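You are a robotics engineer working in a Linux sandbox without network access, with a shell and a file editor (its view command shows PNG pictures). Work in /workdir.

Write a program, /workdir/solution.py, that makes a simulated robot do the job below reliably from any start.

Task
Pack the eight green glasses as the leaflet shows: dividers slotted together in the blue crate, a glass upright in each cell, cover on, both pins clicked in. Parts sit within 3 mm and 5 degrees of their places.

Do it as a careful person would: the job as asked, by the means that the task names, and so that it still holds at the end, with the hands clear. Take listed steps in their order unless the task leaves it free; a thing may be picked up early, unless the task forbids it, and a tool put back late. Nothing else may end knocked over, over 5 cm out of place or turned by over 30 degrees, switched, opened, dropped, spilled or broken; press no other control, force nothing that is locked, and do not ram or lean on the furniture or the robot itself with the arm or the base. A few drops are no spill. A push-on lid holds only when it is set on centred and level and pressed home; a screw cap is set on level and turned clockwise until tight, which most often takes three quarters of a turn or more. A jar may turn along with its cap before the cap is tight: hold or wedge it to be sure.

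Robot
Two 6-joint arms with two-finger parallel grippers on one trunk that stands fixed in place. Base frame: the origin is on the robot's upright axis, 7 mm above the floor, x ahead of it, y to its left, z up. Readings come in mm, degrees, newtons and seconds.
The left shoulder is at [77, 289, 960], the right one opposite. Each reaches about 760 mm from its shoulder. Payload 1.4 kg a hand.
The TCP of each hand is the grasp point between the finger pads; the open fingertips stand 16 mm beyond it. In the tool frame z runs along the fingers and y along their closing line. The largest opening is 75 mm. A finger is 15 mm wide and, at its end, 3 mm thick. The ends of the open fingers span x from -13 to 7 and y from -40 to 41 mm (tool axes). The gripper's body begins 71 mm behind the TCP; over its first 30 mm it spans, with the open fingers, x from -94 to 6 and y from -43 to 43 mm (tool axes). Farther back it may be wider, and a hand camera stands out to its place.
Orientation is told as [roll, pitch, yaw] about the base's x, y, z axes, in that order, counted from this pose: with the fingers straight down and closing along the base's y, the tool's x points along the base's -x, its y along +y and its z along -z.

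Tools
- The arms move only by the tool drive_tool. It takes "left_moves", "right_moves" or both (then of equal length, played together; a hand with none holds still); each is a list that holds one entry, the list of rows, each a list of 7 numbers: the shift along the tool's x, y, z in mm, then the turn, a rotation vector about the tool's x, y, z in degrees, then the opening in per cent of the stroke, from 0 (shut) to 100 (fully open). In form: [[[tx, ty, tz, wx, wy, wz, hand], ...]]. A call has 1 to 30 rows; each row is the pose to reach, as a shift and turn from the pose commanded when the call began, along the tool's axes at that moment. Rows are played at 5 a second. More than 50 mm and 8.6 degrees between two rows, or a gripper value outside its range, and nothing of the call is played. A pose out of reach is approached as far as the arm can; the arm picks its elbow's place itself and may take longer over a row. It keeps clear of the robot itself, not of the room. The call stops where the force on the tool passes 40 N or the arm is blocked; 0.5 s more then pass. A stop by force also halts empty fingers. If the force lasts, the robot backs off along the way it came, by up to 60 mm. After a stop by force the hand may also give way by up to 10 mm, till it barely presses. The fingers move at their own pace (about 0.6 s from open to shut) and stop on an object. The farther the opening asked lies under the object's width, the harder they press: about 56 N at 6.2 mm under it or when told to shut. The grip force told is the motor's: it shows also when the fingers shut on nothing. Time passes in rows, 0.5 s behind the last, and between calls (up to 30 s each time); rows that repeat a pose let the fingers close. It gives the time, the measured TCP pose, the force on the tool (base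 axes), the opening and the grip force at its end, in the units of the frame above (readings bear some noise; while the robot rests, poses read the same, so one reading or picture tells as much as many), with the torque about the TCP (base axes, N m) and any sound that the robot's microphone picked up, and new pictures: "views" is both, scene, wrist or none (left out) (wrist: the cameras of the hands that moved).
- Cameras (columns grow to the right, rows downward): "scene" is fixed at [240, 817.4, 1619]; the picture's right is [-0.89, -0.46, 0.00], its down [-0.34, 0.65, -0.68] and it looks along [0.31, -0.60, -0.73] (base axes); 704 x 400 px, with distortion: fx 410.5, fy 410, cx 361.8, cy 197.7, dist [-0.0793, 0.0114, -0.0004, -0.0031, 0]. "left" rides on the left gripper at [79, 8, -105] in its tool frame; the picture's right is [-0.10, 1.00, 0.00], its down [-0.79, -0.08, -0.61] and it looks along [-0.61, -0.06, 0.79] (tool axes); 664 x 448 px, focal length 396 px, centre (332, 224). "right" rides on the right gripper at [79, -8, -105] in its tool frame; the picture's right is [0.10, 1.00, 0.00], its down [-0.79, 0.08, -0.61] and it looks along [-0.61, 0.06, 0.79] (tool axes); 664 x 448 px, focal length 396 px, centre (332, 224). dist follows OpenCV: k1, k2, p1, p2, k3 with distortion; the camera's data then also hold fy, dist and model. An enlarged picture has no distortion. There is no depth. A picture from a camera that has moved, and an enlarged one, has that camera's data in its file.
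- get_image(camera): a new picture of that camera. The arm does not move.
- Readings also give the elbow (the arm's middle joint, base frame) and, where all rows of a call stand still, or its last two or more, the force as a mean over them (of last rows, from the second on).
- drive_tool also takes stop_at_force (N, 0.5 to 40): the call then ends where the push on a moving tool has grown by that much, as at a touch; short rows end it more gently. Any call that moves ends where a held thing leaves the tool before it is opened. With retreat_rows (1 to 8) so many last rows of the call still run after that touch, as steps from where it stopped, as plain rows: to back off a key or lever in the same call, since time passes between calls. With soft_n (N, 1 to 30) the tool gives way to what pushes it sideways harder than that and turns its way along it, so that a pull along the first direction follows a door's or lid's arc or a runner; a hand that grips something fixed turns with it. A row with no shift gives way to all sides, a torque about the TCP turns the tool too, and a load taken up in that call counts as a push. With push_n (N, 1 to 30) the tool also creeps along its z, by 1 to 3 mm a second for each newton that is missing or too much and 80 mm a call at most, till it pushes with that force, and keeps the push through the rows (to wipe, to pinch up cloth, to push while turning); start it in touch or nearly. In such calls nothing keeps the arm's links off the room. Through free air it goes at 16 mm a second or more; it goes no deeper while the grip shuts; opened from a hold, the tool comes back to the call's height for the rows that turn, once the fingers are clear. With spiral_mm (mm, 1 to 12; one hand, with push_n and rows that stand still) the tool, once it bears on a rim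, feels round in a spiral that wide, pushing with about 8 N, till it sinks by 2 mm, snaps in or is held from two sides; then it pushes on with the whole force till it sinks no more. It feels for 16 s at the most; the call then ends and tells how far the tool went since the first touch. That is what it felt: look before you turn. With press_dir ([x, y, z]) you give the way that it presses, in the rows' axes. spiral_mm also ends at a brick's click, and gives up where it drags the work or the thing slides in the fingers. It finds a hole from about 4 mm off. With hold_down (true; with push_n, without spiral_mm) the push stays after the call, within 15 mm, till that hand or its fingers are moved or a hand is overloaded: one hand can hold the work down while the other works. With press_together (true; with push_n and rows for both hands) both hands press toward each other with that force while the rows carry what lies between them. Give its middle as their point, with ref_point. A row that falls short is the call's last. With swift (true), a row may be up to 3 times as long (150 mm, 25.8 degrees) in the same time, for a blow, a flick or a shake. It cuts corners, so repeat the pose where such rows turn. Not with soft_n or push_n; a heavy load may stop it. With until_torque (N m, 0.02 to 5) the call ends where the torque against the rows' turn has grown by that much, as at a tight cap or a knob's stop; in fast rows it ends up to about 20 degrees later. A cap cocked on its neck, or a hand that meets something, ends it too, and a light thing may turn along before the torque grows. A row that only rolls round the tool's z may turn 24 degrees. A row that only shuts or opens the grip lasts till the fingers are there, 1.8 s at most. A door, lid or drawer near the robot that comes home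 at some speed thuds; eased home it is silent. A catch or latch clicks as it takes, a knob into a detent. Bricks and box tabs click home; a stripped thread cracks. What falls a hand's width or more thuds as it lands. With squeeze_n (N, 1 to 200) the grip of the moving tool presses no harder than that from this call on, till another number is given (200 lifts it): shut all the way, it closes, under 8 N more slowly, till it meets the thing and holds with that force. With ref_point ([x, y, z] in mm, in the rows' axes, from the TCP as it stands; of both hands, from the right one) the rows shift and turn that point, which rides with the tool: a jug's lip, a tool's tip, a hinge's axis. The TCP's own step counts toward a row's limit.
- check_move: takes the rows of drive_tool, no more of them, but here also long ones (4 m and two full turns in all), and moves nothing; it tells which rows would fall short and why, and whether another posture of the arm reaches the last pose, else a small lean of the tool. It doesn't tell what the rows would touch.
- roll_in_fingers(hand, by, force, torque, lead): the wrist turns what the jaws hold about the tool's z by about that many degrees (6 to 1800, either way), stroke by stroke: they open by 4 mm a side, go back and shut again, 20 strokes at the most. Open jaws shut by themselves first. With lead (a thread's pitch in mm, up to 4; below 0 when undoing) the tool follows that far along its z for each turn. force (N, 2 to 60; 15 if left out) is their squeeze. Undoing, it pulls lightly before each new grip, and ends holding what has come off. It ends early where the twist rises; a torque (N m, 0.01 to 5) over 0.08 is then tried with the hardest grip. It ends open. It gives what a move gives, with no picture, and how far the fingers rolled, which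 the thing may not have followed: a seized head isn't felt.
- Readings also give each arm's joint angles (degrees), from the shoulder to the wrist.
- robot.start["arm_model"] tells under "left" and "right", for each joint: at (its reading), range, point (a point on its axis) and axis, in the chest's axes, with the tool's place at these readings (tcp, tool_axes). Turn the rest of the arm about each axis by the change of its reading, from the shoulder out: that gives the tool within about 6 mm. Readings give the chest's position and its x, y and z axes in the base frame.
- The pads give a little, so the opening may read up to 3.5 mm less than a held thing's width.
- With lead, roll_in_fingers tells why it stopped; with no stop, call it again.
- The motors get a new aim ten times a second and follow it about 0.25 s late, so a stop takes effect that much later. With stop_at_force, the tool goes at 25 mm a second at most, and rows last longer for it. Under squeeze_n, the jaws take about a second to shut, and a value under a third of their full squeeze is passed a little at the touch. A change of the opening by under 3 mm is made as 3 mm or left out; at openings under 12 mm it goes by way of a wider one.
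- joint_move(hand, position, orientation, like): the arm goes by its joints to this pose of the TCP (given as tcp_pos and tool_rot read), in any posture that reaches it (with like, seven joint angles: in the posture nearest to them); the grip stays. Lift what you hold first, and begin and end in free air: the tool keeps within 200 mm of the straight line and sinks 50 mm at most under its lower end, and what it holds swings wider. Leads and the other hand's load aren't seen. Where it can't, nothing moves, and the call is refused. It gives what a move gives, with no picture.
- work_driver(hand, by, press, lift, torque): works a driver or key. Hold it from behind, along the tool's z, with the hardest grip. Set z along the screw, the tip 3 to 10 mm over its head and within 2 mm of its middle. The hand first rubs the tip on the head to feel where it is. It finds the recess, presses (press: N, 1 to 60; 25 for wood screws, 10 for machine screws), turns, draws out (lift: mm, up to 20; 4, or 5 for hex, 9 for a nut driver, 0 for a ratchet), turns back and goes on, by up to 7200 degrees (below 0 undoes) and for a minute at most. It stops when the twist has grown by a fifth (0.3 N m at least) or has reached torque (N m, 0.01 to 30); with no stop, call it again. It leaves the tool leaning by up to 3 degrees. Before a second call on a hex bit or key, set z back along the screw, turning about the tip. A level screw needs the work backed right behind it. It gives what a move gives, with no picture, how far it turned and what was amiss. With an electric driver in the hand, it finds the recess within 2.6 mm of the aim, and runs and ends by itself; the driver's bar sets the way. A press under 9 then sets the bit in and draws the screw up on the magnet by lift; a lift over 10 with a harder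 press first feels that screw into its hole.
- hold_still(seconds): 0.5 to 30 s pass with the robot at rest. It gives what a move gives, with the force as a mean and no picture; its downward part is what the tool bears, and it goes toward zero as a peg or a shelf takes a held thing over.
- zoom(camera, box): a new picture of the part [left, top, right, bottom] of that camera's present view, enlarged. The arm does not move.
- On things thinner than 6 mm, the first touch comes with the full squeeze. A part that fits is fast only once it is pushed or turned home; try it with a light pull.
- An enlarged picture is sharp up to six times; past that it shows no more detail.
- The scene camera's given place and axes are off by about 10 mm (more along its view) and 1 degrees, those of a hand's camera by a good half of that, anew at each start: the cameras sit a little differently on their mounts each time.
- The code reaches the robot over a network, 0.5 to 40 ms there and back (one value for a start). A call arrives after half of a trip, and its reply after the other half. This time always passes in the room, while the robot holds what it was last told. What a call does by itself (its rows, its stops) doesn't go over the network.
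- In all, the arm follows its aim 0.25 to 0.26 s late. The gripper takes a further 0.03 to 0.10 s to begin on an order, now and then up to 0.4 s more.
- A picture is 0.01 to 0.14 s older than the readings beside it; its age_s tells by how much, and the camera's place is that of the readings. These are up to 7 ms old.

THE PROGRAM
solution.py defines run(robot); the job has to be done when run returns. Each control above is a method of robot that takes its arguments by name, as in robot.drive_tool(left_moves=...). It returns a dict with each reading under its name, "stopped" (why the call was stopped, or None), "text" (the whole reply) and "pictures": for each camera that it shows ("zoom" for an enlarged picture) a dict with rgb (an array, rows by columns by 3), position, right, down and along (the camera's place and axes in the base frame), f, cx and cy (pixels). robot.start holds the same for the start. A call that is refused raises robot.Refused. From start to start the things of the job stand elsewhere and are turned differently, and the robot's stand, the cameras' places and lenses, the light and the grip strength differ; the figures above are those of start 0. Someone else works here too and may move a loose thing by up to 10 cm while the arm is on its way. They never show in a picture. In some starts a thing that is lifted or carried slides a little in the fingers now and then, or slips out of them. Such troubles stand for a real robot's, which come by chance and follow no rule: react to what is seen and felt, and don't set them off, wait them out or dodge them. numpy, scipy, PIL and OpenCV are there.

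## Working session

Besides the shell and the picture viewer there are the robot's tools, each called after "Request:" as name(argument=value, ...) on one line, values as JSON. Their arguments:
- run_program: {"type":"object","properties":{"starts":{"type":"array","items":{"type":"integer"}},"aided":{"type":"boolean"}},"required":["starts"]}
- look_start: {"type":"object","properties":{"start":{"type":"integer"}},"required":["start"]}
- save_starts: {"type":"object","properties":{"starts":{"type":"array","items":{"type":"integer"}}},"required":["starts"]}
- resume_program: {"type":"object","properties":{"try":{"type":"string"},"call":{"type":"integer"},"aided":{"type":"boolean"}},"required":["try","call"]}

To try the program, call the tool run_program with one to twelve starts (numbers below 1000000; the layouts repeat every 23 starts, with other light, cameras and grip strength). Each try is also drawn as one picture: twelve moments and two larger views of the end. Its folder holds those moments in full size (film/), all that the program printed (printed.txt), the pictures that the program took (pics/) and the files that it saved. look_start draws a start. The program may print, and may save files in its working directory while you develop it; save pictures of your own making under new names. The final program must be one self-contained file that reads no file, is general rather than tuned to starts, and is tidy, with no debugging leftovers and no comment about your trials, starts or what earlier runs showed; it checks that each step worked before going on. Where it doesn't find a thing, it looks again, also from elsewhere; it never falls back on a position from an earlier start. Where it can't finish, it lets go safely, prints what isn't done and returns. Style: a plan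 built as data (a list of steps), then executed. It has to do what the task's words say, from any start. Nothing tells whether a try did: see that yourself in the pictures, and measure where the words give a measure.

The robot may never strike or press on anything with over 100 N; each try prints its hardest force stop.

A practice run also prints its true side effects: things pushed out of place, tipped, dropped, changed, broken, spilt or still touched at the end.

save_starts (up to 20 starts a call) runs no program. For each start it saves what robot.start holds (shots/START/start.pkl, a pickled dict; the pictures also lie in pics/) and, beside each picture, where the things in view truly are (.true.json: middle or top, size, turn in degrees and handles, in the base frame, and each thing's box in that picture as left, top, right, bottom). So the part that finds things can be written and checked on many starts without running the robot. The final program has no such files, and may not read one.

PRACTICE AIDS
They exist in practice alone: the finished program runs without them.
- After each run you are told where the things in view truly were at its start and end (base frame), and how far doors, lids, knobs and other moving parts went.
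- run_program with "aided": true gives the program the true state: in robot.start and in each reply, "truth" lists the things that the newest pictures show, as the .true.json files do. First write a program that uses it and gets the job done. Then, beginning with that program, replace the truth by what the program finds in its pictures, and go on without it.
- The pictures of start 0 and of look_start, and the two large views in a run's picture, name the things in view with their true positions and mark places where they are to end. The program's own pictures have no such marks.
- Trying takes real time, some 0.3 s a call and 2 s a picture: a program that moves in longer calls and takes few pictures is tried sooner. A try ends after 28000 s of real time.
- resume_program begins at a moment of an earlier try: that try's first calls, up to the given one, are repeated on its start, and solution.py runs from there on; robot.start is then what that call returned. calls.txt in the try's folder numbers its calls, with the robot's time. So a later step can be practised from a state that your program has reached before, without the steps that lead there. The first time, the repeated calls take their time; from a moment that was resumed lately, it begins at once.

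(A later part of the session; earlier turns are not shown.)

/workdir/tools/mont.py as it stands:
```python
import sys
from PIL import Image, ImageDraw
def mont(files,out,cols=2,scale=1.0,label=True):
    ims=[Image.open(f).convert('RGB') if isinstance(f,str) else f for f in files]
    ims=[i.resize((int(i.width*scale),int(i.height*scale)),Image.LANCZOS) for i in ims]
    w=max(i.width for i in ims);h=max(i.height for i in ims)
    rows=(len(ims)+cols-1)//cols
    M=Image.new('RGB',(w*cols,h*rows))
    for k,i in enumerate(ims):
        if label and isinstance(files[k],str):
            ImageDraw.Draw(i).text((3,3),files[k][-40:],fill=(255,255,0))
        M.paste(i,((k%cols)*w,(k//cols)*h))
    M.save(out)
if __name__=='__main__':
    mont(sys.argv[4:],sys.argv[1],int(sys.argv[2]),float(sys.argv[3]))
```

```bash
cd /workdir && cat src/d_arm.py; cat tools/t_route.py tools/cmp_route.py tools/t_moves.py tools/fin.py; cat exp/dev.py
```

```text
# ---------------------------------------------------------------- one arm

class Trouble(Exception):
    """A step did not go as planned."""


STIFFNESS = np.radians([80.0, 80.0, 80.0, 10.0, 10.0, 10.0])  # N m per degree
FRICTION = np.array([0.24, 0.33, 0.22, 0.16, 0.18, 0.18])  # degrees by which each joint trails its command
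PLAY = 0.14  # degrees to either side by which the first joint's motor turns before the arm follows
# What makes the hand lie elsewhere than it is read: the foot's shift and tilt, the joints' offsets,
# the sag of three joints under their load, the first joint's play and the fingers' seat.
USUAL_ERRORS = np.r_[np.zeros(11), 0.03, 0.05, 0.25, -1.0, np.zeros(6)]
ERROR_SPREAD = np.r_[[5.0] * 3, [0.6] * 2, [1.0] * 3, [3.0] * 3, 0.02, 0.03, 0.15, 0.25, [1.0] * 3, [0.4] * 3]
Sighting = namedtuple('Sighting', 'joints lag crate weight')


def weight_torques(hand, joints):
    """The arm's own weight on shoulder, elbow and wrist, in N m."""
    _, at, axes = chain(hand, joints)
    places = np.array([(at[1] + at[2]) / 2, (at[2] + at[3]) / 2, 0.25 * at[3] + 0.75 * at[4] - 55 * axes[4],
                       at[4] + 55 * axes[5]])
    weights = np.array([1.47, 0.98, 0.47, 1.1]) * 0.00981
    out = np.array([axes[1, 1], -axes[1, 0], 0.0])
    return np.array([weights[k:] @ (places[k:] - at[k + 1]) @ out for k in range(3)])


def true_pose(hand, joints, lag, errors):
    true = joints + errors[5:11] + np.clip(lag, -0.35, 0.35) * np.r_[errors[14], [-0.08] * 5]
    true[1:4] += errors[11:14] * weight_torques(hand, joints)
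    foot = pose(ARM_FOOT[hand] + errors[:3], turn((errors[3], errors[4], 0))) @ pose(-ARM_FOOT[hand])
    return foot @ forward(hand, true) @ nudge(errors[15:])


def camera_pose(data):
    left, _, right = np.linalg.svd(np.array([data['right'], data['down'], data['along']]).T)
    return pose(data['position'], left @ right)


def eased(length):
    """Shares of a way that is `length` full rows long, with a gentle start and end."""
    steps = np.r_[0.4, np.ones(max(0, math.ceil(length - 1.1))), 0.5, 0.2] if length > 0.6 else np.ones(1)
    return np.cumsum(steps) / steps.sum()


class Arm:
    """Moves one hand to true poses in the room and takes its pictures."""

    def __init__(self, robot, hand):
        self.robot, self.hand = robot, hand
        self.errors, self.room = USUAL_ERRORS.copy(), np.eye(4)
        self.heard, self.bearing = '', 0.0
        self.read(robot.start)
        self.aim, self.opening = self.reading, self.width
        self.told_mount = inverse(self.reading) @ camera_pose(robot.start['pictures'][hand])
        self.mount = self.told_mount
        self.greys = []
        self.held = None
        self.grasp = self.hold = np.eye(4)  # the held thing's pose in the hand: as last seen well, and as last seen

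    def read(self, reply):
        self.reading = pose(reply[self.hand + '_tcp_pos'], axes_of(reply[self.hand + '_tool_rot']))
        self.width = reply[self.hand + '_gripper_width']
        self.posture = reply[self.hand + '_joint angles']
        self.heard += reply.get('text', '')
        self.bearing = np.clip(self.bearing, self.joints[0] - PLAY, self.joints[0] + PLAY)

    @property
    def joints(self):
        return backward(self.hand, self.reading)[0]

    @property
    def lag(self):
        """How far the first joint trails its motor, and the other motors their commands."""
        joints = self.joints
        return np.r_[joints[0] - self.bearing, backward(self.hand, self.aim)[0][1:] - joints[1:]]

    @property
    def tool(self):
        return self.room @ true_pose(self.hand, self.joints, self.lag, self.errors)

    @property
    def holding(self):
        return self.held is not None and self.width > 0.4 * self.held.kind.widths.min()

    def tool_at(self, joints):
        return self.room @ true_pose(self.hand, joints, np.zeros(6), self.errors)

    def reach(self, tools):
        """Roughly the joints for many true poses, and the room left to the arm's limits."""
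        foot = self.room @ pose(ARM_FOOT[self.hand] + self.errors[:3], turn((*self.errors[3:5], 0)))
        offsets = self.errors[5:11] + np.r_[0, self.errors[11:14] * [10, 5, 0.5], 0, 0]
        return backward(self.hand, pose(ARM_FOOT[self.hand]) @ inverse(foot) @ tools, offsets)

    def joints_for(self, goal):
        joints = self.reach(goal)[0]
        for _ in range(3):
            joints = joints + self.reach(goal)[0] - self.reach(self.tool_at(joints))[0]
        return joints

    def relax(self):
        """Commands the pose at which the hand is; after that the commanded pose is known exactly."""
        self.aim = self.reading
        with contextlib.suppress(self.robot.Refused):
            self.read(self.robot.joint_move(hand=self.hand, position=self.aim[:3, 3].tolist(),
                                            orientation=rpy_of(self.aim).tolist(), like=list(self.posture)))

    def play(self, aims, **options):
        """Commands these poses, one to a row."""
        path = [self.aim]
        for aim in aims:
            start, step = path[-1], difference(path[-1], aim)
            parts = max(1, math.ceil(max(np.linalg.norm(step[:3]) / 48, np.linalg.norm(step[3:]) / 8.3)))
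            path += [start @ nudge(step * (k + 1) / parts) for k in range(parts)]
        opening = float(np.clip(100 * self.opening / STROKE, 0, 100))
        for first in range(1, len(path), 30):
            rows = [difference(self.aim, aim).tolist() + [opening] for aim in path[first:first + 30]]
            reply = self.robot.drive_tool(**{self.hand + '_moves': [rows]}, **options)
            self.read(reply)
            self.aim = path[first:first + 30][-1]
            if reply['stopped'] or 'out of reach' in reply['text']:
                self.relax()
                if reply['stopped']:
                    raise Trouble(f'the {self.hand} arm was stopped: {reply["stopped"]}')
                break

    def give(self, joints, force, point=(0, 0, 0)):
        """How far the commands must lead the joints for this point of the tool to exert that force."""
        tool, at, axes = chain(self.hand, joints)
        return np.cross(axes, apply(tool, point) - at) @ force / 1000 / STIFFNESS

    def follow(self, way, **options):
        if self.held:
            middle = apply(self.hold, self.held.kind.middle)
            way = [joints + self.give(joints, UP * self.held.kind.weight, middle) for joints in way]
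        self.play([forward(self.hand, joints) for joints in way], **options)

    def slide(self, goal, pace=12.0):
        """Goes straight to a true pose, `pace` mm a row, leading each joint by its friction."""
        start = self.tool
        step = difference(start, goal)
        length = max(np.linalg.norm(step[:3]) / pace, np.linalg.norm(step[3:]) / 5)
        way = np.array([self.joints_for(start @ nudge(step * share)) for share in (0, *eased(length))])
        self.follow(way[1:] + np.clip((way[1:] - way[0]) / 0.1, -1, 1) * FRICTION)

    def misses(self, goal):
        """How far the hand, or each point of what it holds, is from where it would be at this pose."""
        points = apply(self.hold, self.held.kind.hull) if self.held else [(0, 0, 10)]
        return apply(goal, points) - apply(self.tool, points)

    def near(self, goal, within):
        misses = self.misses(goal)
        return np.hypot(*misses.T[:2]).max() < within and abs(misses[:, 2].mean()) < 1.5 * within

    def settle(self, goal, within=0.8, pace=12.0):
        """Goes to a true pose in free air until it is that near to it."""
        extra = np.zeros(3)
        for attempt in range(7):
            if self.near(goal, within + 0.08 * attempt):
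                break
            extra += 0.4 * np.clip(self.misses(goal).mean(0), -3, 3) * (attempt > 0)
            self.slide(pose(extra) @ goal, pace)

    def home_in(self, see_goal, within):
        """Looks and corrects until a picture shows the hand at the goal that `see_goal` finds in it."""
        for attempt in range(4):
            goal = see_goal(self.picture())
            if self.near(goal, within * (1.2 + 0.3 * attempt)):
                break
            self.settle(goal, within)
            if not self.near(goal, within + 2):  # something is in the way
                break

    def press(self, force, over=None):
        """Presses straight down with about this force, where the hand is or else right over that pose."""
        joints = self.joints if over is None else self.joints_for(shift(z=(self.tool - over)[2, 3]) @ over)
        lead = self.give(joints, -UP * force, (0, 0, 10))
        start, end = backward(self.hand, self.aim)[0], joints + lead + np.clip(lead, -FRICTION, FRICTION)
        self.follow([start + (end - start) * share for share in (*eased(abs(end - start).max() / 1.2), 1)])

    def grip(self, width, **options):
        rows = 2 + int(abs(width - self.width) / 20)
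        self.opening = width
        self.play([self.aim] * rows, **options)

    def picture(self):
        data = self.robot.get_image(camera=self.hand)['pictures'][self.hand]
        self.reading = camera_pose(data) @ inverse(self.told_mount)
        picture = Picture(data, self.tool @ self.mount, 1)
        picture.hide([apply(self.tool, hull) for hull in gripper_hulls(self.width)])
        grey = picture.rgb[-130:, 100:-100][picture.clear[-130:, 100:-100] == 0] + 1.0  # the gripper
        self.greys.append(np.median(grey / grey.mean(1, keepdims=True), 0))
        picture.gains = np.float32(1 / np.median(self.greys, 0))
        return picture

    def find_fingers(self):
        """Learns from the open fingers' outline how the camera sits on the hand."""
        picture = self.picture()
        picture.eye, picture.clear[:] = self.told_mount, 1
        edges = finger_edges(self.width)
        for offset in sorted(lattice(*box(15, 15, -10, 10), 5), key=np.linalg.norm):
            guess = pose(self.told_mount[:3, :3] @ (offset * [1, 1, 2]))
            found = fit([picture], lambda eye: edges, guess, (8, 8, 8, 0.3, 0.3, 0.3), (16, 10, 6, 3, 2))
            if found.share > 0.82:
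                self.mount = inverse(found.frame) @ self.told_mount
                return True
        return False

    def sighting(self, seen, spread):
        """A record of the crate's pose in the camera's frame, from where the arm is now."""
        spread = spread * 0.5 + np.diag([0.3, 0.3, 0.3, 0.06, 0.06, 0.06]) ** 2
        return Sighting(self.joints, self.lag, self.mount @ seen, np.linalg.cholesky(np.linalg.inv(spread)).T)

    def calibrate(self, sightings):
        """Finds the arm's errors with which all sightings show one level crate; gives it and their misses."""
        def seen(errors):
            return [true_pose(self.hand, s.joints, s.lag, errors) @ s.crate for s in sightings]

        first = levelled(seen(self.errors)[-1])

        def crate(x):
            return first @ nudge([*x[-4:-1], 0, 0, x[-1]])

        def misses(x):
            return [difference(facing(crate(x), frame), frame) for frame in seen(USUAL_ERRORS + x[:-4] * ERROR_SPREAD)]

        def cost(x):
            return np.concatenate([s.weight @ miss for s, miss in zip(sightings, misses(x))] + [x[:-4]])

        def lengths(costs):
            return np.linalg.norm(costs[:6 * len(sightings)].reshape(-1, 6), axis=1)

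        x = np.r_[(self.errors - USUAL_ERRORS) / ERROR_SPREAD, np.zeros(4)]
        for robust in (False, False, True, True):
            now = cost(x)
            slopes = np.array([(cost(x + step) - now) / 0.01 for step in 0.01 * np.eye(len(x))]).T
            trust = np.ones(len(now))
            if robust:
                trust[:6 * len(sightings)] = np.repeat(1 / np.hypot(1, lengths(now) / 5), 6)
            x -= np.linalg.lstsq(slopes * trust[:, None], now * trust, rcond=None)[0]
        self.errors = USUAL_ERRORS + x[:-4] * ERROR_SPREAD
        return crate(x), lengths(cost(x))
"""replays the planning of past runs; SRC picks the source"""
from lib import *
import re
def go(d):
    R=Run(d); out={}; L=open(d+'/out.txt').read().split('\n')
    for a,b in zip(L,L[1:]):
        if 'ROUTE' not in a or 'TAKE' not in b: continue
        n=int(a[1:].split()[0]); lean=int(re.findall(r'lean (\d+)',b)[0]); mid=np.array(re.findall(r'\[([^\]]*)\]',b)[1].split(),float)
        if lean<28 and ' pin ' not in b and 'tilt 0' in b: continue
        J=state(R,n); B=J.bench
        for q in B.things: q.qualms=0.
        t=min(B.things,key=lambda t:np.linalg.norm(t.middle-mid))
        try:
            _,seat=J.chooser.next_of(t.kind); goal=B.crate.frame@seat; m,f=J.chooser.route(t,goal); r=(round(float(m.cost),1),int(m.arm),int(m.grip),f is goal)
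        except Trouble: r=None
        out[d[5:],n]=(t.kind.name,r)
    return out
from multiprocessing import Pool
with Pool(4) as P: A={k:v for o in P.map(go,[d for a in sys.argv[2:] for d in sorted(glob.glob(f'runs/{a}*'))]) for k,v in o.items()}
pickle.dump(A,open(sys.argv[1],'wb'))
import pickle
a,b=(pickle.load(open(f'/tmp/r_{x}.pkl','rb')) for x in ('old','new')); print(len(a))
for k in a:
    x,y=a[k][1],b[k][1]
    if x!=y and (not x or not y or x[1:]!=y[1:] or abs(x[0]-y[0])>1): print(k,a[k][0],x,y)
import sys,re; sys.path.insert(0,'/workdir/tools')
from lib import *
from multiprocessing import Pool
def one(r):
    R=Run(r); out=[]
    for n in [int(x) for x in re.findall(r'CRATE_MOVE call (\d+)',open(r+'/out.txt').read())][:8]:
        J=state(R,n); B=J.bench; C=J.chooser; t0=time.time()
        m=C.crate_move(); F=B.crate.frame
        s='%s %d at %s %.0f'%(r[5:],n,F[:2,3].round(),wrap(heading(F),180))
        if m: F=m[1]; s+=' -> %s %.0f'%(F[:2,3].round(),wrap(heading(F),180))
        elif B.vacant(SHORT) and not B.vacant(LONG):
            try:
                t,seat=C.next_of(SHORT); s+=' next %s %s'%(t.middle[:2].round(),seat[0,3]); s+=' %.1f'%C.route(t,B.crate.frame@seat)[0].cost
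            except Trouble as e: s+=str(e)
        out.append(s+(' #%.1fs cost %.0f'%(time.time()-t0,m[0].cost if m else 0)))
    return '\n'.join(out)
with Pool(2) as p:
    for o in p.map(one,sorted(sum([glob.glob(f'runs/{b}*') for b in sys.argv[1:]],[]))): print(o)
"""fin.py NNN: true misses of the parts (mm sideways/height/tilt) as last seen"""
from lib import *
import re
NAMES={LONG:'long div',SHORT:'short div',GLASS:'dessert',COVER:'cover',PIN:'pin'}
for run in sorted(sum((glob.glob(f'/workdir/runs/{a}*') for a in sys.argv[1:]),[]),key=lambda d:int(re.findall(r'start(\d+)',d)[0])):
    P=pickle.load(open(run+'/dev.pkl','rb'))['pics']; out=[]; C=np.eye(4); res={}
    for d in P:
        T=d['truth'] or []; c=[t for t in T if 'blue glass' in t['name']]
        if not c: continue
        c=c[0]; C=facing(pose((*c['centre'][:2],c['foot_top_z'][0]),turn((0,0,c['yaw']))),C)
        for k,n in NAMES.items():
            for i,s in enumerate(SEATS[k]):
                for t in T:
                    v=apply(inverse(C),(*t['centre'][:2],t['foot_top_z'][0]))-s[:3,3] if n in t['name'] and 'holder' not in t['name'] and 'centre' in t else np.ones(3)*99
                    if np.linalg.norm(v)<20: res[k.name,i]=(np.hypot(*v[:2]),v[2],t['tilt'])
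    for k in NAMES:
        r=[v for (n,i),v in res.items() if n==k.name]
        out.append(k.name[:2]+('' if len(r)==k.count else '(%d!)'%len(r))+' '+' '.join('%.1f/%d/%d'%tuple(v) for v in (r if k is PIN else [np.max(r,0)] if r else [])))
    print(run.split('/')[-1],' | '.join(out))


# ======== development harness (not part of the final program)
import pickle, time, sys, traceback
np.set_printoptions(precision=1,suppress=True,linewidth=220)
DEV=dict(pics=[],calls=[],truth=None,t=0.,n=0,marks=[])
def say(*a): print('[%d %.0fs p%d]'%(DEV['n'],DEV['t'],len(DEV['pics'])-1),*a,flush=True)
DROP=dict(rows=None)
def maybe_drop(robot,name,kw):
    if DROP['rows'] is None or name!='drive_tool' or not JOB.busy.held: return
    a=JOB.busy; key=a.hand+'_moves'; rows=[list(r) for r in kw[key][0]]; k=DROP['rows']
    if k>=len(rows): DROP['rows']-=len(rows); return
    DROP['rows']=None; rows=(rows+rows[-1:]*3)[:k+3]
    for r in rows[k:]: r[6]=min(100,(a.width+9)/.75)
    robot.drive_tool(**{key:[rows]}); DEV['n']+=1; r=robot.drive_tool(**{key:[[[0]*7]*3]}); say('NOTE practice drop'); return {**r,'stopped':'the held thing left the tool'}
class Rec:
    def __init__(s,robot): s.r=robot; s.start=robot.start; s.Refused=robot.Refused; DEV['truth']=robot.start.get('truth')
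    def __getattr__(s,name):
        def f(**kw):
            DEV['n']+=1
            try: r=maybe_drop(s.r,name,kw) or getattr(s.r,name)(**kw)
            except s.Refused as e: say('REFUSED',name,e); raise
            DEV['t']=r.get('time_s',DEV['t'])
            if r.get('pictures'): DEV['truth']=r.get('truth')
            DEV['calls'].append((name,kw,{k:v for k,v in r.items() if k not in('pictures','truth')}))
            extra=[l for l in r.get('text','').split('\n') if l and not l.startswith(('time_s','left_','right_','chest')) and 'joints allow' not in l and (r.get('stopped') or 'stops so far' not in l)]
            if name in('drive_tool','joint_move','hold_still') and (extra or r.get('stopped')): say('TEXT',name,r.get('stopped'),' | '.join(extra)[:300])
            return r
        return f
_picture=Arm.picture
def _pic(self,box=None):
    p=_picture(self); p.k=len(DEV['pics'])
    DEV['pics'].append(dict(cam=self.hand if box is None else 'zoom',hand=self.hand,eye=p.eye.copy(),gains=p.gains,f=p.focal,c=p.centre,clear=cv2.imencode('.png',p.clear)[1],truth=DEV['truth'],
        tool=self.tool,hold=self.hold.copy(),held=self.held and self.held.kind.name,width=self.width,n=DEV['n'],t=DEV['t']))
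    return p
Arm.picture=_pic
_cal=Arm.calibrate
def _calib(self,S):
    C,m=_cal(self,S)
    if len(S)>=10 or m.max()>9: say('cal',self.hand,C[:3,3],'%.1f'%heading(C),m,self.errors if len(S)>=10 else '')
    return C,m
Arm.calibrate=_calib
def true_things(name): return [t for t in DEV['truth'] or [] if name in t['name']]
NAMES={LONG:'long div',SHORT:'short div',COVER:'cover',GLASS:'dessert',PIN:'pin',CRATE:'blue glass',HOLDER:'holder'}
def true_in_crate(kind,near):
    c=true_things('blue glass'); T=true_things(NAMES[kind])
    if not c or not T: return None
    C=facing(pose((*c[0]['centre'][:2],c[0]['foot_top_z'][0]),turn((0,0,c[0]['yaw']))),JOB.bench.crate.frame)
    return min((np.r_[apply(inverse(C),(*t['centre'][:2],t['foot_top_z'][0]))-near,t['tilt']] for t in T),key=lambda d:np.linalg.norm(d[:3]))
_refit=refit
def refit(picture,shape,guess,*a):
    f=_refit(picture,shape,guess,*a); who=sys._getframe(1).f_code.co_name
    if who.startswith(('<','find')): return f
    say('  fit',who,'%.2f'%f.share,f.count,difference(guess,f.frame))
    e=shape(apply(inverse(f.frame),picture.eye[:3,3])); DEV.setdefault('fits',[]).append((getattr(picture,'k',None),who,Edges(*(np.float32(c) if c.ndim>1 else c for c in e))._asdict(),f.frame,guess)); return f
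def traced(cls,name,before=None,after=None):
    old=getattr(cls,name)
    def new(self,*a,**k):
        if before: say(name.upper(),*before(self,*a,**k))
        r=old(self,*a,**k)
        w=after and after(self,r,*a,**k)
        if w: say(name,'->',*w)
        return r
    setattr(cls,name,new)
def snapshot():
    B=JOB.bench; K=lambda t:B.things.index(t) if t in B.things else None
    DEV.setdefault('states',{})[DEV['n']]=pickle.dumps(dict(things=[(t.kind.name,{k:v for k,v in vars(t).items() if k not in('kind','shape')}) for t in B.things],bench={k:([tuple(b) for b in v] if k=='clutter' else v) for k,v in vars(B).items() if k not in('things','bare','fallen')},
        arms={h:({k:v for k,v in vars(a).items() if k not in('robot','held')},K(a.held)) for h,a in JOB.arms.items()},busy=JOB.busy and JOB.busy.hand)); DEV['bare']=np.float32(B.bare); return 'call %d cpu %.0f'%(DEV['n'],time.process_time())
def restore(J,D,n):
    S=pickle.loads(D['states'][n]); B=J.bench; vars(B).update(S['bench']); B.clutter=[Block(*b) for b in B.clutter]; B.bare=D['bare']; B.things=[]
    if 'back' not in S['bench']: b=B.clutter.pop(0); B.back=b.frame@shift(-b.half[0],0,-b.half[2])
    for name,v in S['things']: t=Thing([k for k in NAMES if k.name==name][0],v['frame']); vars(t).update(v); B.things.append(t)
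    for h,(v,k) in S['arms'].items(): vars(J.arms[h]).update(v); J.arms[h].held=None if k is None else B.things[k]
    J.busy=S['busy'] and J.arms[S['busy']]
_init=Packer.__init__
def _newinit(self,robot):
    global JOB
    JOB=self
    if 'RESUME' in globals():
        def apart(r):
            T=[d for d in pickle.load(open('/workdir/runs/%s/dev.pkl'%r[0],'rb'))['pics'] if d['n']<=r[1]][-1]['truth']
            return np.mean([min(np.linalg.norm(np.subtract(a['centre'],b['centre'])) for b in T) for a in robot.start['truth']])
        run_,n=min(RESUME,key=apart); print('resumed',run_,n); robot.start={**pickle.load(open('/workdir/shots/0/start.pkl','rb'))}; _init(self,robot); restore(self,pickle.load(open('/workdir/runs/%s/dev.pkl'%run_,'rb')),n); DEV['n']=n; del PLAN[:2]
    else: _init(self,robot)
Packer.__init__=_newinit
traced(Packer,'carry',lambda s,k:(k.name,len(s.bench.vacant(k)),snapshot()))
traced(Chooser,'route',lambda s,t,g:(snapshot(),))
traced(Chooser,'crate_move',lambda s:(snapshot(),[(k.name[:5],len(s.bench.of(k))) for k in FINDERS]),lambda s,r:(r and (int(r[0].arm),difference(s.bench.crate.frame,facing(r[1],s.bench.crate.frame))),))
traced(Packer,'take',lambda s,a,t,m:(a.hand,t.kind.name,t.middle,'tilt %.0f lean %.0f cost %.1f grip'%(tilt(t.frame),180-tilt(t.frame@t.kind.holds[m.twin,m.grip]),m.cost),m.grip),lambda s,r,a,t,m:('width',a.width,'lag',a.lag))
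traced(Packer,'insert',None,lambda s,r,a,seat,m:('TRUE',[true_in_crate(k,seat[:3,3]) for k,ss in SEATS.items() if any(np.allclose(x[:3,3],seat[:3,3]) for x in ss)]))
traced(Packer,'offer',None,lambda s,r,a,seat,o:(r,o,'%.1f'%s.height(a,seat)))
traced(Packer,'click_in',lambda s,p:(snapshot(),),lambda s,r,p:(s.busy.hand,'lean %.0f'%(180-tilt(s.busy.tool)),p.clicked,true_in_crate(PIN,p.seat[:3,3])))
traced(Arm,'press',None,lambda s,r,f,o=None:(f,s.tool[:3,3],DEV['calls'][-1][2].get(s.hand+'_ft_force')) if f>4 else None)
traced(Scout,'locate_crate',lambda s,a:(a.hand,),lambda s,r,a:(s.bench.crate.frame[:3,3],heading(s.bench.crate.frame)))
def held_error(s,r,a,p):
    F=inverse(s.bench.crate.frame)@a.tool@a.hold; c=true_things('blue glass'); T=true_things(NAMES[a.held.kind]); m=apply(F,a.held.kind.middle)
    if not c or not T: return ('width',a.width)
    C=facing(pose((*c[0]['centre'][:2],c[0]['foot_top_z'][0]),turn((0,0,c[0]['yaw']))),s.bench.crate.frame)
    t=min(T,key=lambda t:np.linalg.norm(apply(inverse(C),t['centre'])-m))
    return 'width',a.width,'true-est',apply(inverse(C),t['centre'])-m,'yaw %.1f tilt %s/%.1f'%(wrap(t['yaw']-c[0]['yaw']-heading(F),90),t['tilt'],tilt(F))
traced(Packer,'see_held',None,held_error)
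traced(Packer,'rock',lambda s,a,seat,o:('%.1f'%s.height(a,seat),'%.3f'%(inverse(s.bench.crate.frame)@a.tool@a.hold)[2,0]),lambda s,r,a,seat,o:(r,'%.1f'%s.height(a,seat)))
traced(Packer,'regrip',lambda s,a,m:())
traced(Packer,'set_down',lambda s,a,f:(f[:3,3],))
import builtins
def print(*a,**k):
    builtins.print(*a,**k)
    if a and isinstance(a[0],Exception) and not isinstance(a[0],Trouble): builtins.print('UNEXPECTED',traceback.format_exc())
_run=globals().get('run')
def run(robot):
    old=sys.stdout; sys.stdout=open('out.txt','w'); t=time.process_time()
    try: (globals().get('experiment') or _run)(Rec(robot))
    except Exception: traceback.print_exc(file=sys.stdout); print(traceback.format_exc().split("\n")[-2],file=old)
    finally:
        say('cpu %.0f'%(time.process_time()-t)); pickle.dump(DEV,open('dev.pkl','wb')); sys.stdout.close(); sys.stdout=old
```

```bash
cd /workdir && grep -n "pin" runs/078_start162/out.txt | head -30; grep -h "TAKE.* pin " runs/07[138]_*/out.txt | awk '{print $0}' | sed -E 's/.*(tilt [0-9]+ lean [0-9]+ cost [0-9.]+).*/\1/' | sort | uniq -c | sort -k7 -n | tail -50; cat tools/t_jolt.py
```

```text
3:[81 141s p34] CRATE_MOVE call 81 cpu 9 [('long ', 1), ('short', 3), ('cover', 1), ('glass', 8), ('pin', 2), ('pin h', 1)]
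20:[104 176s p40] CRATE_MOVE call 104 cpu 11 [('long ', 1), ('short', 3), ('cover', 1), ('glass', 8), ('pin', 2), ('pin h', 1)]
46:[135 223s p49] CRATE_MOVE call 135 cpu 14 [('long ', 1), ('short', 3), ('cover', 1), ('glass', 8), ('pin', 2), ('pin h', 1)]
63:[158 261s p55] CRATE_MOVE call 158 cpu 16 [('long ', 1), ('short', 3), ('cover', 1), ('glass', 8), ('pin', 2), ('pin h', 1)]
86:[188 307s p63] CRATE_MOVE call 188 cpu 17 [('long ', 1), ('short', 3), ('cover', 1), ('glass', 8), ('pin', 2), ('pin h', 1)]
109:[220 350s p71] CRATE_MOVE call 220 cpu 18 [('long ', 1), ('short', 3), ('cover', 1), ('glass', 8), ('pin', 2), ('pin h', 1)]
136:[252 394s p81] CRATE_MOVE call 252 cpu 19 [('long ', 1), ('short', 3), ('cover', 1), ('glass', 8), ('pin', 2), ('pin h', 1)]
455:[647 858s p195] CARRY pin 2 call 647 cpu 35
457:[649 861s p196] TAKE right pin [ 316.1 -351.8  740.2] tilt 68 lean 28 cost 4.0 grip 2
495:[725 950s p210] CARRY pin 1 call 725 cpu 36
497:[727 953s p211] TAKE right pin [ 275.8 -373.6  739.7] tilt 88 lean 2 cost 0.6 grip 10
507:[748 989s p216] TAKE left pin [345.3 -48.2 739.8] tilt 87 lean 31 cost 5.7 grip 15
      2 tilt 87 lean 31 cost 3.7
      3 tilt 88 lean 32 cost 3.7
      1 tilt 87 lean 31 cost 3.8
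      1 tilt 88 lean 13 cost 3.8
      3 tilt 88 lean 32 cost 3.8
      1 tilt 88 lean 13 cost 3.9
      1 tilt 88 lean 20 cost 3.9
      2 tilt 88 lean 32 cost 3.9
      3 tilt 87 lean 31 cost 3.9
      1 tilt 68 lean 28 cost 4.0
      1 tilt 87 lean 31 cost 4.0
      6 tilt 88 lean 32 cost 4.0
      7 tilt 88 lean 32 cost 4.1
      1 tilt 0 lean 45 cost 4.2
      1 tilt 67 lean 27 cost 4.2
      3 tilt 88 lean 32 cost 4.2
      1 tilt 0 lean 45 cost 4.3
      1 tilt 88 lean 32 cost 4.3
      1 tilt 88 lean 2 cost 4.4
      1 tilt 88 lean 32 cost 4.4
      1 tilt 88 lean 2 cost 4.5
      1 tilt 88 lean 32 cost 4.5
      1 tilt 1 lean 41 cost 4.6
      1 tilt 88 lean 32 cost 4.6
      1 tilt 88 lean 2 cost 4.7
      1 tilt 88 lean 32 cost 4.7
      1 tilt 88 lean 38 cost 4.8
      1 tilt 87 lean 10 cost 4.9
      1 tilt 88 lean 33 cost 4.9
      1 tilt 88 lean 33 cost 5.0
      1 tilt 87 lean 3 cost 5.1
      1 tilt 88 lean 2 cost 5.1
      1 tilt 88 lean 43 cost 5.1
      1 tilt 88 lean 20 cost 5.3
      1 tilt 0 lean 46 cost 5.4
      1 tilt 87 lean 31 cost 5.7
      1 tilt 88 lean 2 cost 5.7
      2 tilt 88 lean 32 cost 5.7
      1 tilt 89 lean 39 cost 6.0
      1 tilt 87 lean 38 cost 6.5
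      1 tilt 88 lean 37 cost 6.7
      2 tilt 88 lean 33 cost 6.8
      1 tilt 87 lean 32 cost 6.9
      1 tilt 87 lean 27 cost 7.1
      1 tilt 88 lean 32 cost 7.2
      1 tilt 88 lean 32 cost 7.8
      1 tilt 88 lean 37 cost 8.0
      1 tilt 87 lean 31 cost 8.8
      1 tilt 88 lean 32 cost 9.3
      1 tilt 88 lean 37 cost 9.6
"""glasses that move in the crate while other things are handled"""
from lib import *
for d in sorted(sum((glob.glob(f'runs/{a}*') for a in sys.argv[1:]),[])):
    try: D=pickle.load(open(d+'/dev.pkl','rb'))
    except Exception: continue
    P=D['pics']; k0=next((k for k,p in enumerate(P) if p['held']=='cover'),None)
    if k0 is None or not P[k0]['truth']: continue
    known=[]; out=[]
    for k in range(k0-6,len(P)):
        mv=[]
        for t in P[k]['truth'] or []:
            if 'dessert' not in t['name']: continue
            c=np.array(t['centre'][:2]); j=[i for i,g in enumerate(known) if np.linalg.norm(g-c)<25]
            if not j: known.append(c); continue
            if np.linalg.norm(known[j[0]]-c)>1.5: mv.append(tuple(int(x) for x in c-known[j[0]]))
            known[j[0]]=c
        if mv: out.append((k,P[k]['n'],P[k-1]['held'],mv))
    print(d[5:],out) if out else print('.',end='')
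```

```bash
cd /workdir && sed -n 440,530p runs/078_start162/out.txt | cut -c1-200; python3 tools/t_jolt.py 049 052 062 071 073 078
```

```text
[624 834s p190]   fit see_crate 0.41 133 [ 0.1  0.1  0.2 -0.   0.   0.1]
[628 839s p191]   fit see_held 0.79 104 [-0.   0.1  0.3 -0.3  0.2 -0.3]
[628 839s p191] see_held -> width 13.5 true-est [0.8 0.3 0.2] yaw 0.7 tilt 0/0.2
[635 844s p192]   fit see_held 0.84 110 [-0.  -0.   0.2 -0.1  0.  -0. ]
[635 844s p192] see_held -> width 13.5 true-est [ 0.2  0.  -0.4] yaw 0.3 tilt 0/0.2
[638 845s p193]   fit see_held 0.81 106 [-0.   0.1  0.3 -0.2  0.2 -0.2]
[638 845s p193] see_held -> width 13.5 true-est [-0.3  0.1 -0.5] yaw 0.8 tilt 0/0.1
[640 849s p193] offer -> True (0, 0, 0) -0.9
[645 857s p194]   fit see_crate 0.98 305 [ 0.8 -1.9 -1.1 -0.3  0.1 -0.5]
[645 857s p194]   fit seat_seen 0.98 260 [ 0.  0. -0.  0. -0. -0.]
[645 857s p194]   fit seat_seen 0.98 46 [-0.3  0.2 -0.4  0.  -0.1  0.2]
[645 857s p194] insert -> TRUE [array([0., 0., 0., 0.])]
[645 857s p194] LOCATE_CRATE right
[647 858s p195]   fit see_crate 0.98 312 [0.2 0.3 0.2 0.  0.  0.1]
[647 858s p195] locate_crate -> [ 421.  -146.7  731.7] 47.94955995508862
[647 858s p195] CARRY pin 2 call 647 cpu 35
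[649 861s p196] ROUTE call 649 cpu 35
[649 861s p196] TAKE right pin [ 316.1 -351.8  740.2] tilt 68 lean 28 cost 4.0 grip 2
[651 864s p197]   fit see_thing 0.93 108 [-0.4  0.   0.9  0.1  1.5 -0. ]
[655 868s p198]   fit see_thing 0.95 103 [ 0.5 -0.7  0.2  0.2  0.1  0. ]
[663 876s p199]   fit see_thing 0.95 104 [-0.1 -0.2 -0.6 -0.2 -0.   0. ]
[671 884s p200]   fit see_thing 0.95 105 [-0.1 -0.4  0.1  0.   0.2  0. ]
[679 892s p201]   fit see_thing 0.95 105 [-0.   0.  -0.3  0.  -0.   0. ]
[688 903s p201] take -> width 19.5 lag [ 0.1  1.3  1.5 -2.4 -3.   0.5]
[690 905s p202]   fit see_held 0.99 71 [-0.3  0.   0.3 -3.5 -0.2  2.8]
[690 905s p202] see_held -> width 19.5 true-est [ 0.7 -0.8  0.9] yaw 17.2 tilt 67/66.0
[692 909s p203]   fit see_held 0.96 67 [ 0.5 -0.1 -0.8 -0.  -0.4  0.2]
[692 909s p203] see_held -> width 19.5 true-est [-2.7 -1.7 -0.6] yaw 6.8 tilt 1/0.2
[692 909s p203]   fit see_crate 0.79 166 [ 3.3  1.3  0.3 -0.1 -0.5 -0.4]
[696 913s p204]   fit see_held 1.00 70 [-0.3 -0.   0.6 -0.1  0.3  0.1]
[696 913s p204] see_held -> width 19.5 true-est [-0.6  0.1 -1. ] yaw 7.1 tilt 1/0.6
[696 913s p204]   fit see_crate 0.78 170 [-1.   1.3  0.1  0.3  0.2  0.4]
[699 915s p205]   fit see_held 1.00 70 [-0.1 -0.   0.3 -0.  -0.2  0.1]
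[699 915s p205] see_held -> width 19.5 true-est [-1.   0.   0.1] yaw 7.0 tilt 1/0.1
[699 915s p205]   fit see_crate 0.89 191 [ 0.4  0.5  0.2  0.1 -0.   0.1]
[702 920s p205] press -> 8 [ 315.1 -268.5  797. ] [0.7, 0.1, 7.8]
[703 921s p205] press -> 12 [ 314.8 -269.   796. ] [-1.0, 0.6, 11.2]
[703 921s p205] offer -> True (0, 0, 0) 2.1
[708 929s p206]   fit see_crate 0.77 134 [-2.3 -2.8 -1.  -0.1  0.7 -0.2]
[708 929s p206]   fit seat_seen 1.00 42 [-0.   0.1  1.2 -0.4 -0.1 -0. ]
[708 929s p206] insert -> TRUE [array([0.2, 0.2, 4. , 1. ])]
[708 929s p206] CLICK_IN call 708 cpu 36
[710 933s p207]   fit see_crate 0.82 124 [ 0.3  0.7  0.2  0.6  0.2 -0.1]
[710 933s p207]   fit seat_seen 0.94 63 [-0.4 -1.   0.9 -0.1  0.  -0. ]
[713 936s p208]   fit see_crate 0.76 99 [ 0.2  0.2 -0.2  0.1 -0.1  0. ]
[715 937s p209]   fit see_crate 0.76 100 [-0.2 -0.4  0.4  0.1 -0.  -0.2]
[718 941s p209] press -> 8 [ 321.  -259.3  817.7] [1.7, 0.4, 7.9]
[719 942s p209] press -> 12 [ 321.  -259.6  817.3] [-0.4, 0.1, 11.3]
[720 944s p209] press -> 15 [ 320.6 -260.1  816.2] [0.0, -0.6, 15.3]
[721 945s p209] TEXT drive_tool None heard: snap
[721 945s p209] press -> 18 [ 320.6 -260.3  812.6] [1.2, 0.4, 15.5]
[723 948s p209] click_in -> right lean 1 True [0.2 0.2 4.  1. ]
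[725 950s p210]   fit see_crate 0.92 304 [ 1.3  0.2  0.1 -0.6 -0.5  0. ]
[725 950s p210]   fit seat_seen 0.91 258 [ 0.1  0.  -0.1  0.  -0.1  0. ]
[725 950s p210]   fit seat_seen 1.00 48 [-0.3 -0.6 -0.1  0.1  0.1 -0.2]
[725 950s p210] CARRY pin 1 call 725 cpu 36
[727 953s p211] ROUTE call 727 cpu 36
[727 953s p211] TAKE right pin [ 275.8 -373.6  739.7] tilt 88 lean 2 cost 0.6 grip 10
[729 958s p212]   fit see_thing 0.99 115 [-0.2 -0.   1.9  0.2 -0.8  0. ]
[733 962s p213]   fit see_thing 0.99 112 [ 1.2  0.4  0.  -0.2  0.4  0. ]
[735 966s p213] take -> width 19.5 lag [ 0.1  0.1  0.2 -0.1 -0.1 -0.1]
[737 967s p214]   fit see_held 0.98 55 [ 0.6  0.4 -0.5 -0.5  0.3  2. ]
[737 967s p214] see_held -> width 19.5 true-est [1.5 0.4 0. ] yaw -23.2 tilt 87/88.8
[737 967s p214] SET_DOWN [354.5 -65.1 740.6]
[739 971s p215]   fit see_held 0.98 54 [ 0.   0.  -0.1 -0.   0.2 -0.1]
[739 971s p215] see_held -> width 19.5 true-est [ 0.3 -1.3  1. ] yaw -21.5 tilt 86/87.7
[747 983s p216] ROUTE call 747 cpu 38
[748 989s p216] TAKE left pin [345.3 -48.2 739.8] tilt 87 lean 31 cost 5.7 grip 15
[750 994s p217]   fit see_thing 0.95 84 [ 0.4 -1.3 -3.1 -0.1  0.4  0. ]
[754 998s p218]   fit see_thing 0.88 56 [ 0.6  0.2 -0.3 -0.2 -0.   0. ]
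[756 999s p219]   fit see_thing 0.88 56 [-0.3  0.6  0.   0.1  0.1 -0. ]
[758 1002s p219] take -> width 19.5 lag [ 0.1 -0.2  0.1  0.  -0.2  0.2]
[760 1004s p220]   fit see_held 0.89 24 [-0.7 -0.   0.3 -0.3  1.8 -0.5]
[760 1004s p220] see_held -> width 19.8 true-est [3.3 2.7 2. ] yaw -18.2 tilt 87/85.4
[762 1010s p221]   fit see_held 0.97 28 [ 0.4 -0.2 -0.6 -0.7 -1.1 -1.3]
[762 1010s p221] see_held -> width 19.8 true-est [1.1 0.9 1.1] yaw 8.9 tilt 4/1.8
[762 1010s p221]   fit see_crate 0.93 137 [ 0.6 -0.9 -0.3 -0.2 -0.6  0. ]
[766 1014s p222]   fit see_held 0.87 26 [ 0.2 -0.3 -0.  -0.1 -0.  -0.7]
[766 1014s p222] see_held -> width 19.8 true-est [1.4 1.1 2.1] yaw 8.5 tilt 2/0.6
[766 1014s p222]   fit see_crate 0.85 89 [-0.5  0.4  0.   0.1  0.1 -0. ]
[768 1014s p223]   fit see_held 0.86 25 [ 0.  -0.1  0.  -0.  -0.  -0.2]
[768 1014s p223] see_held -> width 19.8 true-est [0.  0.5 2.3] yaw 7.8 tilt 2/0.3
[768 1014s p223]   fit see_crate 0.80 82 [ 0.2  0.2 -0.1  0.   0.2  0. ]
[771 1020s p223] press -> 8 [525.  -25.5 802.9] [-0.7, 0.2, 7.8]
[771 1020s p223] offer -> True (0, 0, 0) 0.9
[776 1027s p224]   fit see_crate 0.64 85 [-0.6 -0.6  0.9 -0.3  0.4  0. ]
[776 1027s p224]   fit seat_seen 0.93 55 [-0.5 -0.3  2.6  0.4  0.1 -0. ]
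[776 1027s p224] insert -> TRUE [array([0.6, 0.5, 5. , 1. ])]
[776 1027s p224] CLICK_IN call 776 cpu 38
[779 1037s p225]   fit see_crate 0.86 62 [ 0.2  0.5  0.7  0.1  0.5 -0.1]
[779 1037s p225]   fit seat_seen 0.73 63 [ 0.3 -0.6  4.6 -0.2 -0.7 -0. ]
.........049_start111 [(190, 636, 'pin', [(2, 1), (2, 0)])]
...............062_start128 [(209, 707, 'pin', [(0, 4), (0, 3), (-1, 3)])]
.................071_start146 [(228, 796, 'pin', [(-2, 1), (-2, 0)])]
......073_start152 [(198, 686, 'pin', [(1, -4), (4, -3), (3, -4)])]
........078_start160 [(204, 715, 'pin', [(0, -2), (0, -2), (-1, -2)]), (217, 765, 'pin', [(-2, 0)])]
.078_start162 [(198, 655, None, [(3, 5), (1, 2), (2, 1), (2, 3)])]
....
```

```bash
cd /workdir && cat tools/lib.py | head -80; grep -n "HAND_BODY\|def gripper_balls\|def gripper_hulls\|FINGER" src/*.py | head -30
```

```text
import sys,pickle,json,glob,os,time
os.environ.setdefault('OMP_NUM_THREADS','1'); os.environ.setdefault('OPENBLAS_NUM_THREADS','1')
sys.path.insert(0,'/workdir/tools')
for _f in sorted(glob.glob(os.environ.get('SRC','/workdir/src')+'/*.py')): exec(compile(open(_f).read(),_f,'exec'))
from PIL import Image
from mont import mont
np.set_printoptions(precision=2,suppress=True,linewidth=200)
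def load(run):
    log=pickle.load(open(run+'/log.pkl','rb')); out=[]; last={}
    F={c:sorted(glob.glob(f'{run}/pics/*_{c}.png'),key=lambda f:int(os.path.basename(f).split('_')[0])) for c in ('left','right','scene','zoom')}
    for i,(name,kw,r) in enumerate(log):
        if 'left_tcp_pos' in r or 'right_tcp_pos' in r: last={**last,**r}
        for c,p in (r.get('pictures') or {}).items():
            f=F[c].pop(0) if F[c] else ''
            out.append(dict(i=i,cam=c,of=kw.get('camera',c),file=f,p=p,state=last,truth=r.get('truth')))
    return log,out
def rgb(d): return np.array(Image.open(d['file']).convert('RGB'))
def camT(p):
    U,_,V=np.linalg.svd(np.array([p['right'],p['down'],p['along']]).T); return pose(p['position'],U@V)
def draw(pic,items,z=1,box=None,clear=False,text=None):
    im=np.clip(as_float(pic),0,255).astype(np.uint8)
    if clear: im=np.where(pic.clear[...,None]>0,im,im//2+np.uint8([60,0,60]))
    l,t,r,b=box or (0,0,664,448)
    v=cv2.resize(im[t:b,l:r],None,fx=z,fy=z,interpolation=cv2.INTER_CUBIC)
    for k,(shape,T) in enumerate(items):
        e=shape(apply(inverse(T),pic.eye[:3,3])); X=apply(T,e.points)
        for u in pic.project(X):
            x,y=((u-[l,t]+.5)*z-.5).round().astype(int)
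            if 0<=x<v.shape[1] and 0<=y<v.shape[0]: v[y:y+2,x:x+2]=(255,0,255) if e.cue[0]!=RED else (0,255,255)
    if text: cv2.putText(v,text,(4,14),0,.5,(255,255,0),1)
    return Image.fromarray(v)
def drawfit(pic,shape,T,size=(664,448),reach=2.5,text=None,pad=12):
    e=shape(apply(inverse(T),pic.eye[:3,3]));X=apply(T,e.points);vis=pic.sees(X);U=pic.project(X)[vis]
    if not len(U): U=pic.project(X)
    lo=np.maximum(U.min(0)-pad,0);hi=np.minimum(U.max(0)+pad,[664,448]);z=min(np.array(size)/np.maximum(hi-lo,10))
    v=cv2.warpAffine(np.clip(as_float(pic),0,255).astype(np.uint8),np.array([[z,0,-lo[0]*z],[0,z,-lo[1]*z]]),size,flags=cv2.INTER_CUBIC)
    s=seek_edges(pic,shape,T,reach);good=set()
    if s: er,_=misfit(pic,T,*s[:3]);good={tuple(x) for x in s[0][abs(er)<.4*reach]}
    for u,x in zip(U,e.points[vis]):
        a,b=((u-lo)*z).round().astype(int);v[max(b-1,0):b+1,max(a-1,0):a+1]=(0,255,0) if tuple(x) in good else (255,0,255)
    if text: cv2.putText(v,text,(4,14),0,.45,(255,255,0),1)
    return Image.fromarray(v)
class Run:
    def __init__(s,run):
        s.run=run if '/' in run else sorted(glob.glob(f'runs/*_start{run}'))[-1]; s.D=pickle.load(open(s.run+'/dev.pkl','rb')); s.P=s.D['pics']
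        F={c:sorted(glob.glob(f'{s.run}/pics/*_{c}.png'),key=lambda f:int(os.path.basename(f).split('_')[0])) for c in ('left','right','zoom')}
        for c in F:
            mine=[d for d in s.P if d['cam']==c]
            fs=F[c][len(F[c])-len(mine):] if len(F[c])>=len(mine) else F[c][(c!='zoom'):]
            for d,f in zip(mine,fs): d['file']=f
    def pic(s,k):
        d=s.P[k]; p=Picture(dict(rgb=rgb(d),f=d['f'],cx=d['c'][0]+.5,cy=d['c'][1]+.5),d['eye'],d['gains']); p.clear=cv2.imdecode(d['clear'],0); p.d=d; p.k=k; return p
    def marks(s,n): return [(s.pic(k),T) for m,k,T in s.D['marks'] if m==n]
def plane(p,T,o,a,b,ra,rb,z,step=5):
    A,Bv=np.meshgrid(np.arange(*ra,1/z),np.arange(rb[1],rb[0],-1/z)); X=np.array(o)+A[...,None]*np.array(a)+Bv[...,None]*np.array(b)
    v=np.clip(sample(as_float(p),p.project(apply(T,X)),cv2.INTER_CUBIC),0,255).astype(np.uint8)
    for x in range(-(-int(ra[0])//step)*step,int(ra[1]),step):
        i=int(round((x-ra[0])*z))
        if x%(2*step)==0: cv2.putText(v,str(x),(i-10,10),0,.35,(0,255,255),1)
        for y in range(-(-int(rb[0])//step)*step,int(rb[1]),step):
            j=int(round((rb[1]-y)*z)); v[j:j+2,i:i+2]=(255,0,255)
            if y%(2*step)==0: cv2.putText(v,str(y),(0,j+4),0,.35,(0,255,255),1)
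    return Image.fromarray(v)
def mapview(B,pics,extra=()):
    G=FINE; acc=np.zeros(G.xy.shape[:2]+(3,)); w=np.zeros(G.xy.shape[:2])
    for p in pics:
        for c in range(3): f,s=G.flatten(p,as_float(p)[...,c],B.table); acc[...,c]+=f
        w+=s
    im=np.ascontiguousarray(np.clip(acc/np.maximum(w,1e-3)[...,None],0,255).astype(np.uint8))
    cs,_=cv2.findContours(cv2.resize((B.bare>0).astype(np.uint8),im.shape[1::-1]),cv2.RETR_LIST,cv2.CHAIN_APPROX_NONE); cv2.drawContours(im,cs,-1,(0,255,0),1)
    for col,bl in (((255,0,255),B.clutter),((255,255,0),B.blocks()),((255,0,0),extra)):
        for f,h,*_ in bl:
            P=(apply(f,corners(-h,h))[:,:2]-G.corner)/G.cell; cv2.polylines(im,[cv2.convexHull(P[:,::-1].round().astype(np.int32))],True,col,1)
    return Image.fromarray(im[::-1,::-1][40:,100:-130])
class Rb: pass
def state(R,n):
    r=Rb(); r.start=pickle.load(open('/workdir/shots/0/start.pkl','rb')); J=Packer(r); n=max(k for k in R.D['states'] if k<=n); S=pickle.loads(R.D['states'][n]); B=J.bench
    vars(B).update(S['bench']); B.clutter=[Block(*b) for b in B.clutter]; B.bare=R.D['bare']; B.things=[]
    if 'back' not in S['bench']: b=B.clutter.pop(0); B.back=b.frame@shift(-b.half[0],0,-b.half[2])
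    for name,v in S['things']: t=Thing([k for k in (CRATE,*FINDERS) if k.name==name][0],v['frame']); vars(t).update(v); B.things.append(t)
src/a_kin.py:5:FINGERS_DOWN = np.diag([-1.0, 1.0, -1.0])
src/a_kin.py:64:    return Rotation.from_euler('xyz', rpy, degrees=True).as_matrix() @ FINGERS_DOWN
src/a_kin.py:68:    return Rotation.from_matrix(frame[:3, :3] @ FINGERS_DOWN).as_euler('xyz', degrees=True)
src/b_shapes.py:255:FINGER_FRONT = np.array([(4.6, 0, 15.3), (4.6, 2.9, 16), (7.0, 5.5, -10.4), (7.7, 6.7, -17.4), (10.7, 16.8, -49.7),
src/b_shapes.py:257:FINGER_BACK = np.array([(4.6, 0, 15.3), (-4.6, 0, 15.3), (-10.2, 0, 11.1), (-21.8, 0, -3.7), (-43.5, 0, -37.7),
src/b_shapes.py:264:              for k, (a, b) in enumerate(zip(FINGER_FRONT[:4], FINGER_FRONT[1:5]))]
src/b_shapes.py:265:    groups += [line(a, b, (-1, -1, 1), BRIGHT, 1.5) for a, b in zip(FINGER_BACK[:4], FINGER_BACK[1:5])]
src/b_shapes.py:270:def gripper_hulls(width):
src/b_shapes.py:272:    pieces = [np.r_[FINGER_FRONT[:4], FINGER_BACK[:4]], np.r_[FINGER_FRONT[3:], FINGER_BACK[3:], [(12.4, 0, -67)]]]
src/b_shapes.py:282:        front, thick = (np.interp(-z, -FINGER_FRONT[1:, 2], FINGER_FRONT[1:, k]) for k in (0, 1))
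src/b_shapes.py:283:        back = np.interp(-z, -FINGER_BACK[1:, 2], FINGER_BACK[1:, 0])
src/b_shapes.py:287:    return np.r_[balls, HAND_BODY], np.r_[spread, 0 * HAND_BODY]
src/b_shapes.py:290:HAND_BODY = np.array([(-88, y, -70, 17) for y in (-28, 0, 28)] + [(x, y, -82, 15) for x in (-42, 0) for y in (-32, 0, 32)]
src/b_shapes.py:295:def gripper_balls(widths):
src/b_things.py:9:    return np.array([shift(x, 0, z) @ spin(y=-lean) @ pose(axes=FINGERS_DOWN) for x, z in places for lean in leans])
src/b_things.py:14:    lowest = (tools[:, 2, :3] @ FINGER_BACK.T).min(1)
src/g_choose.py:39:                    + crowding(self.bench.headroom(balls_at(tools[good], HAND_BODY))))
```

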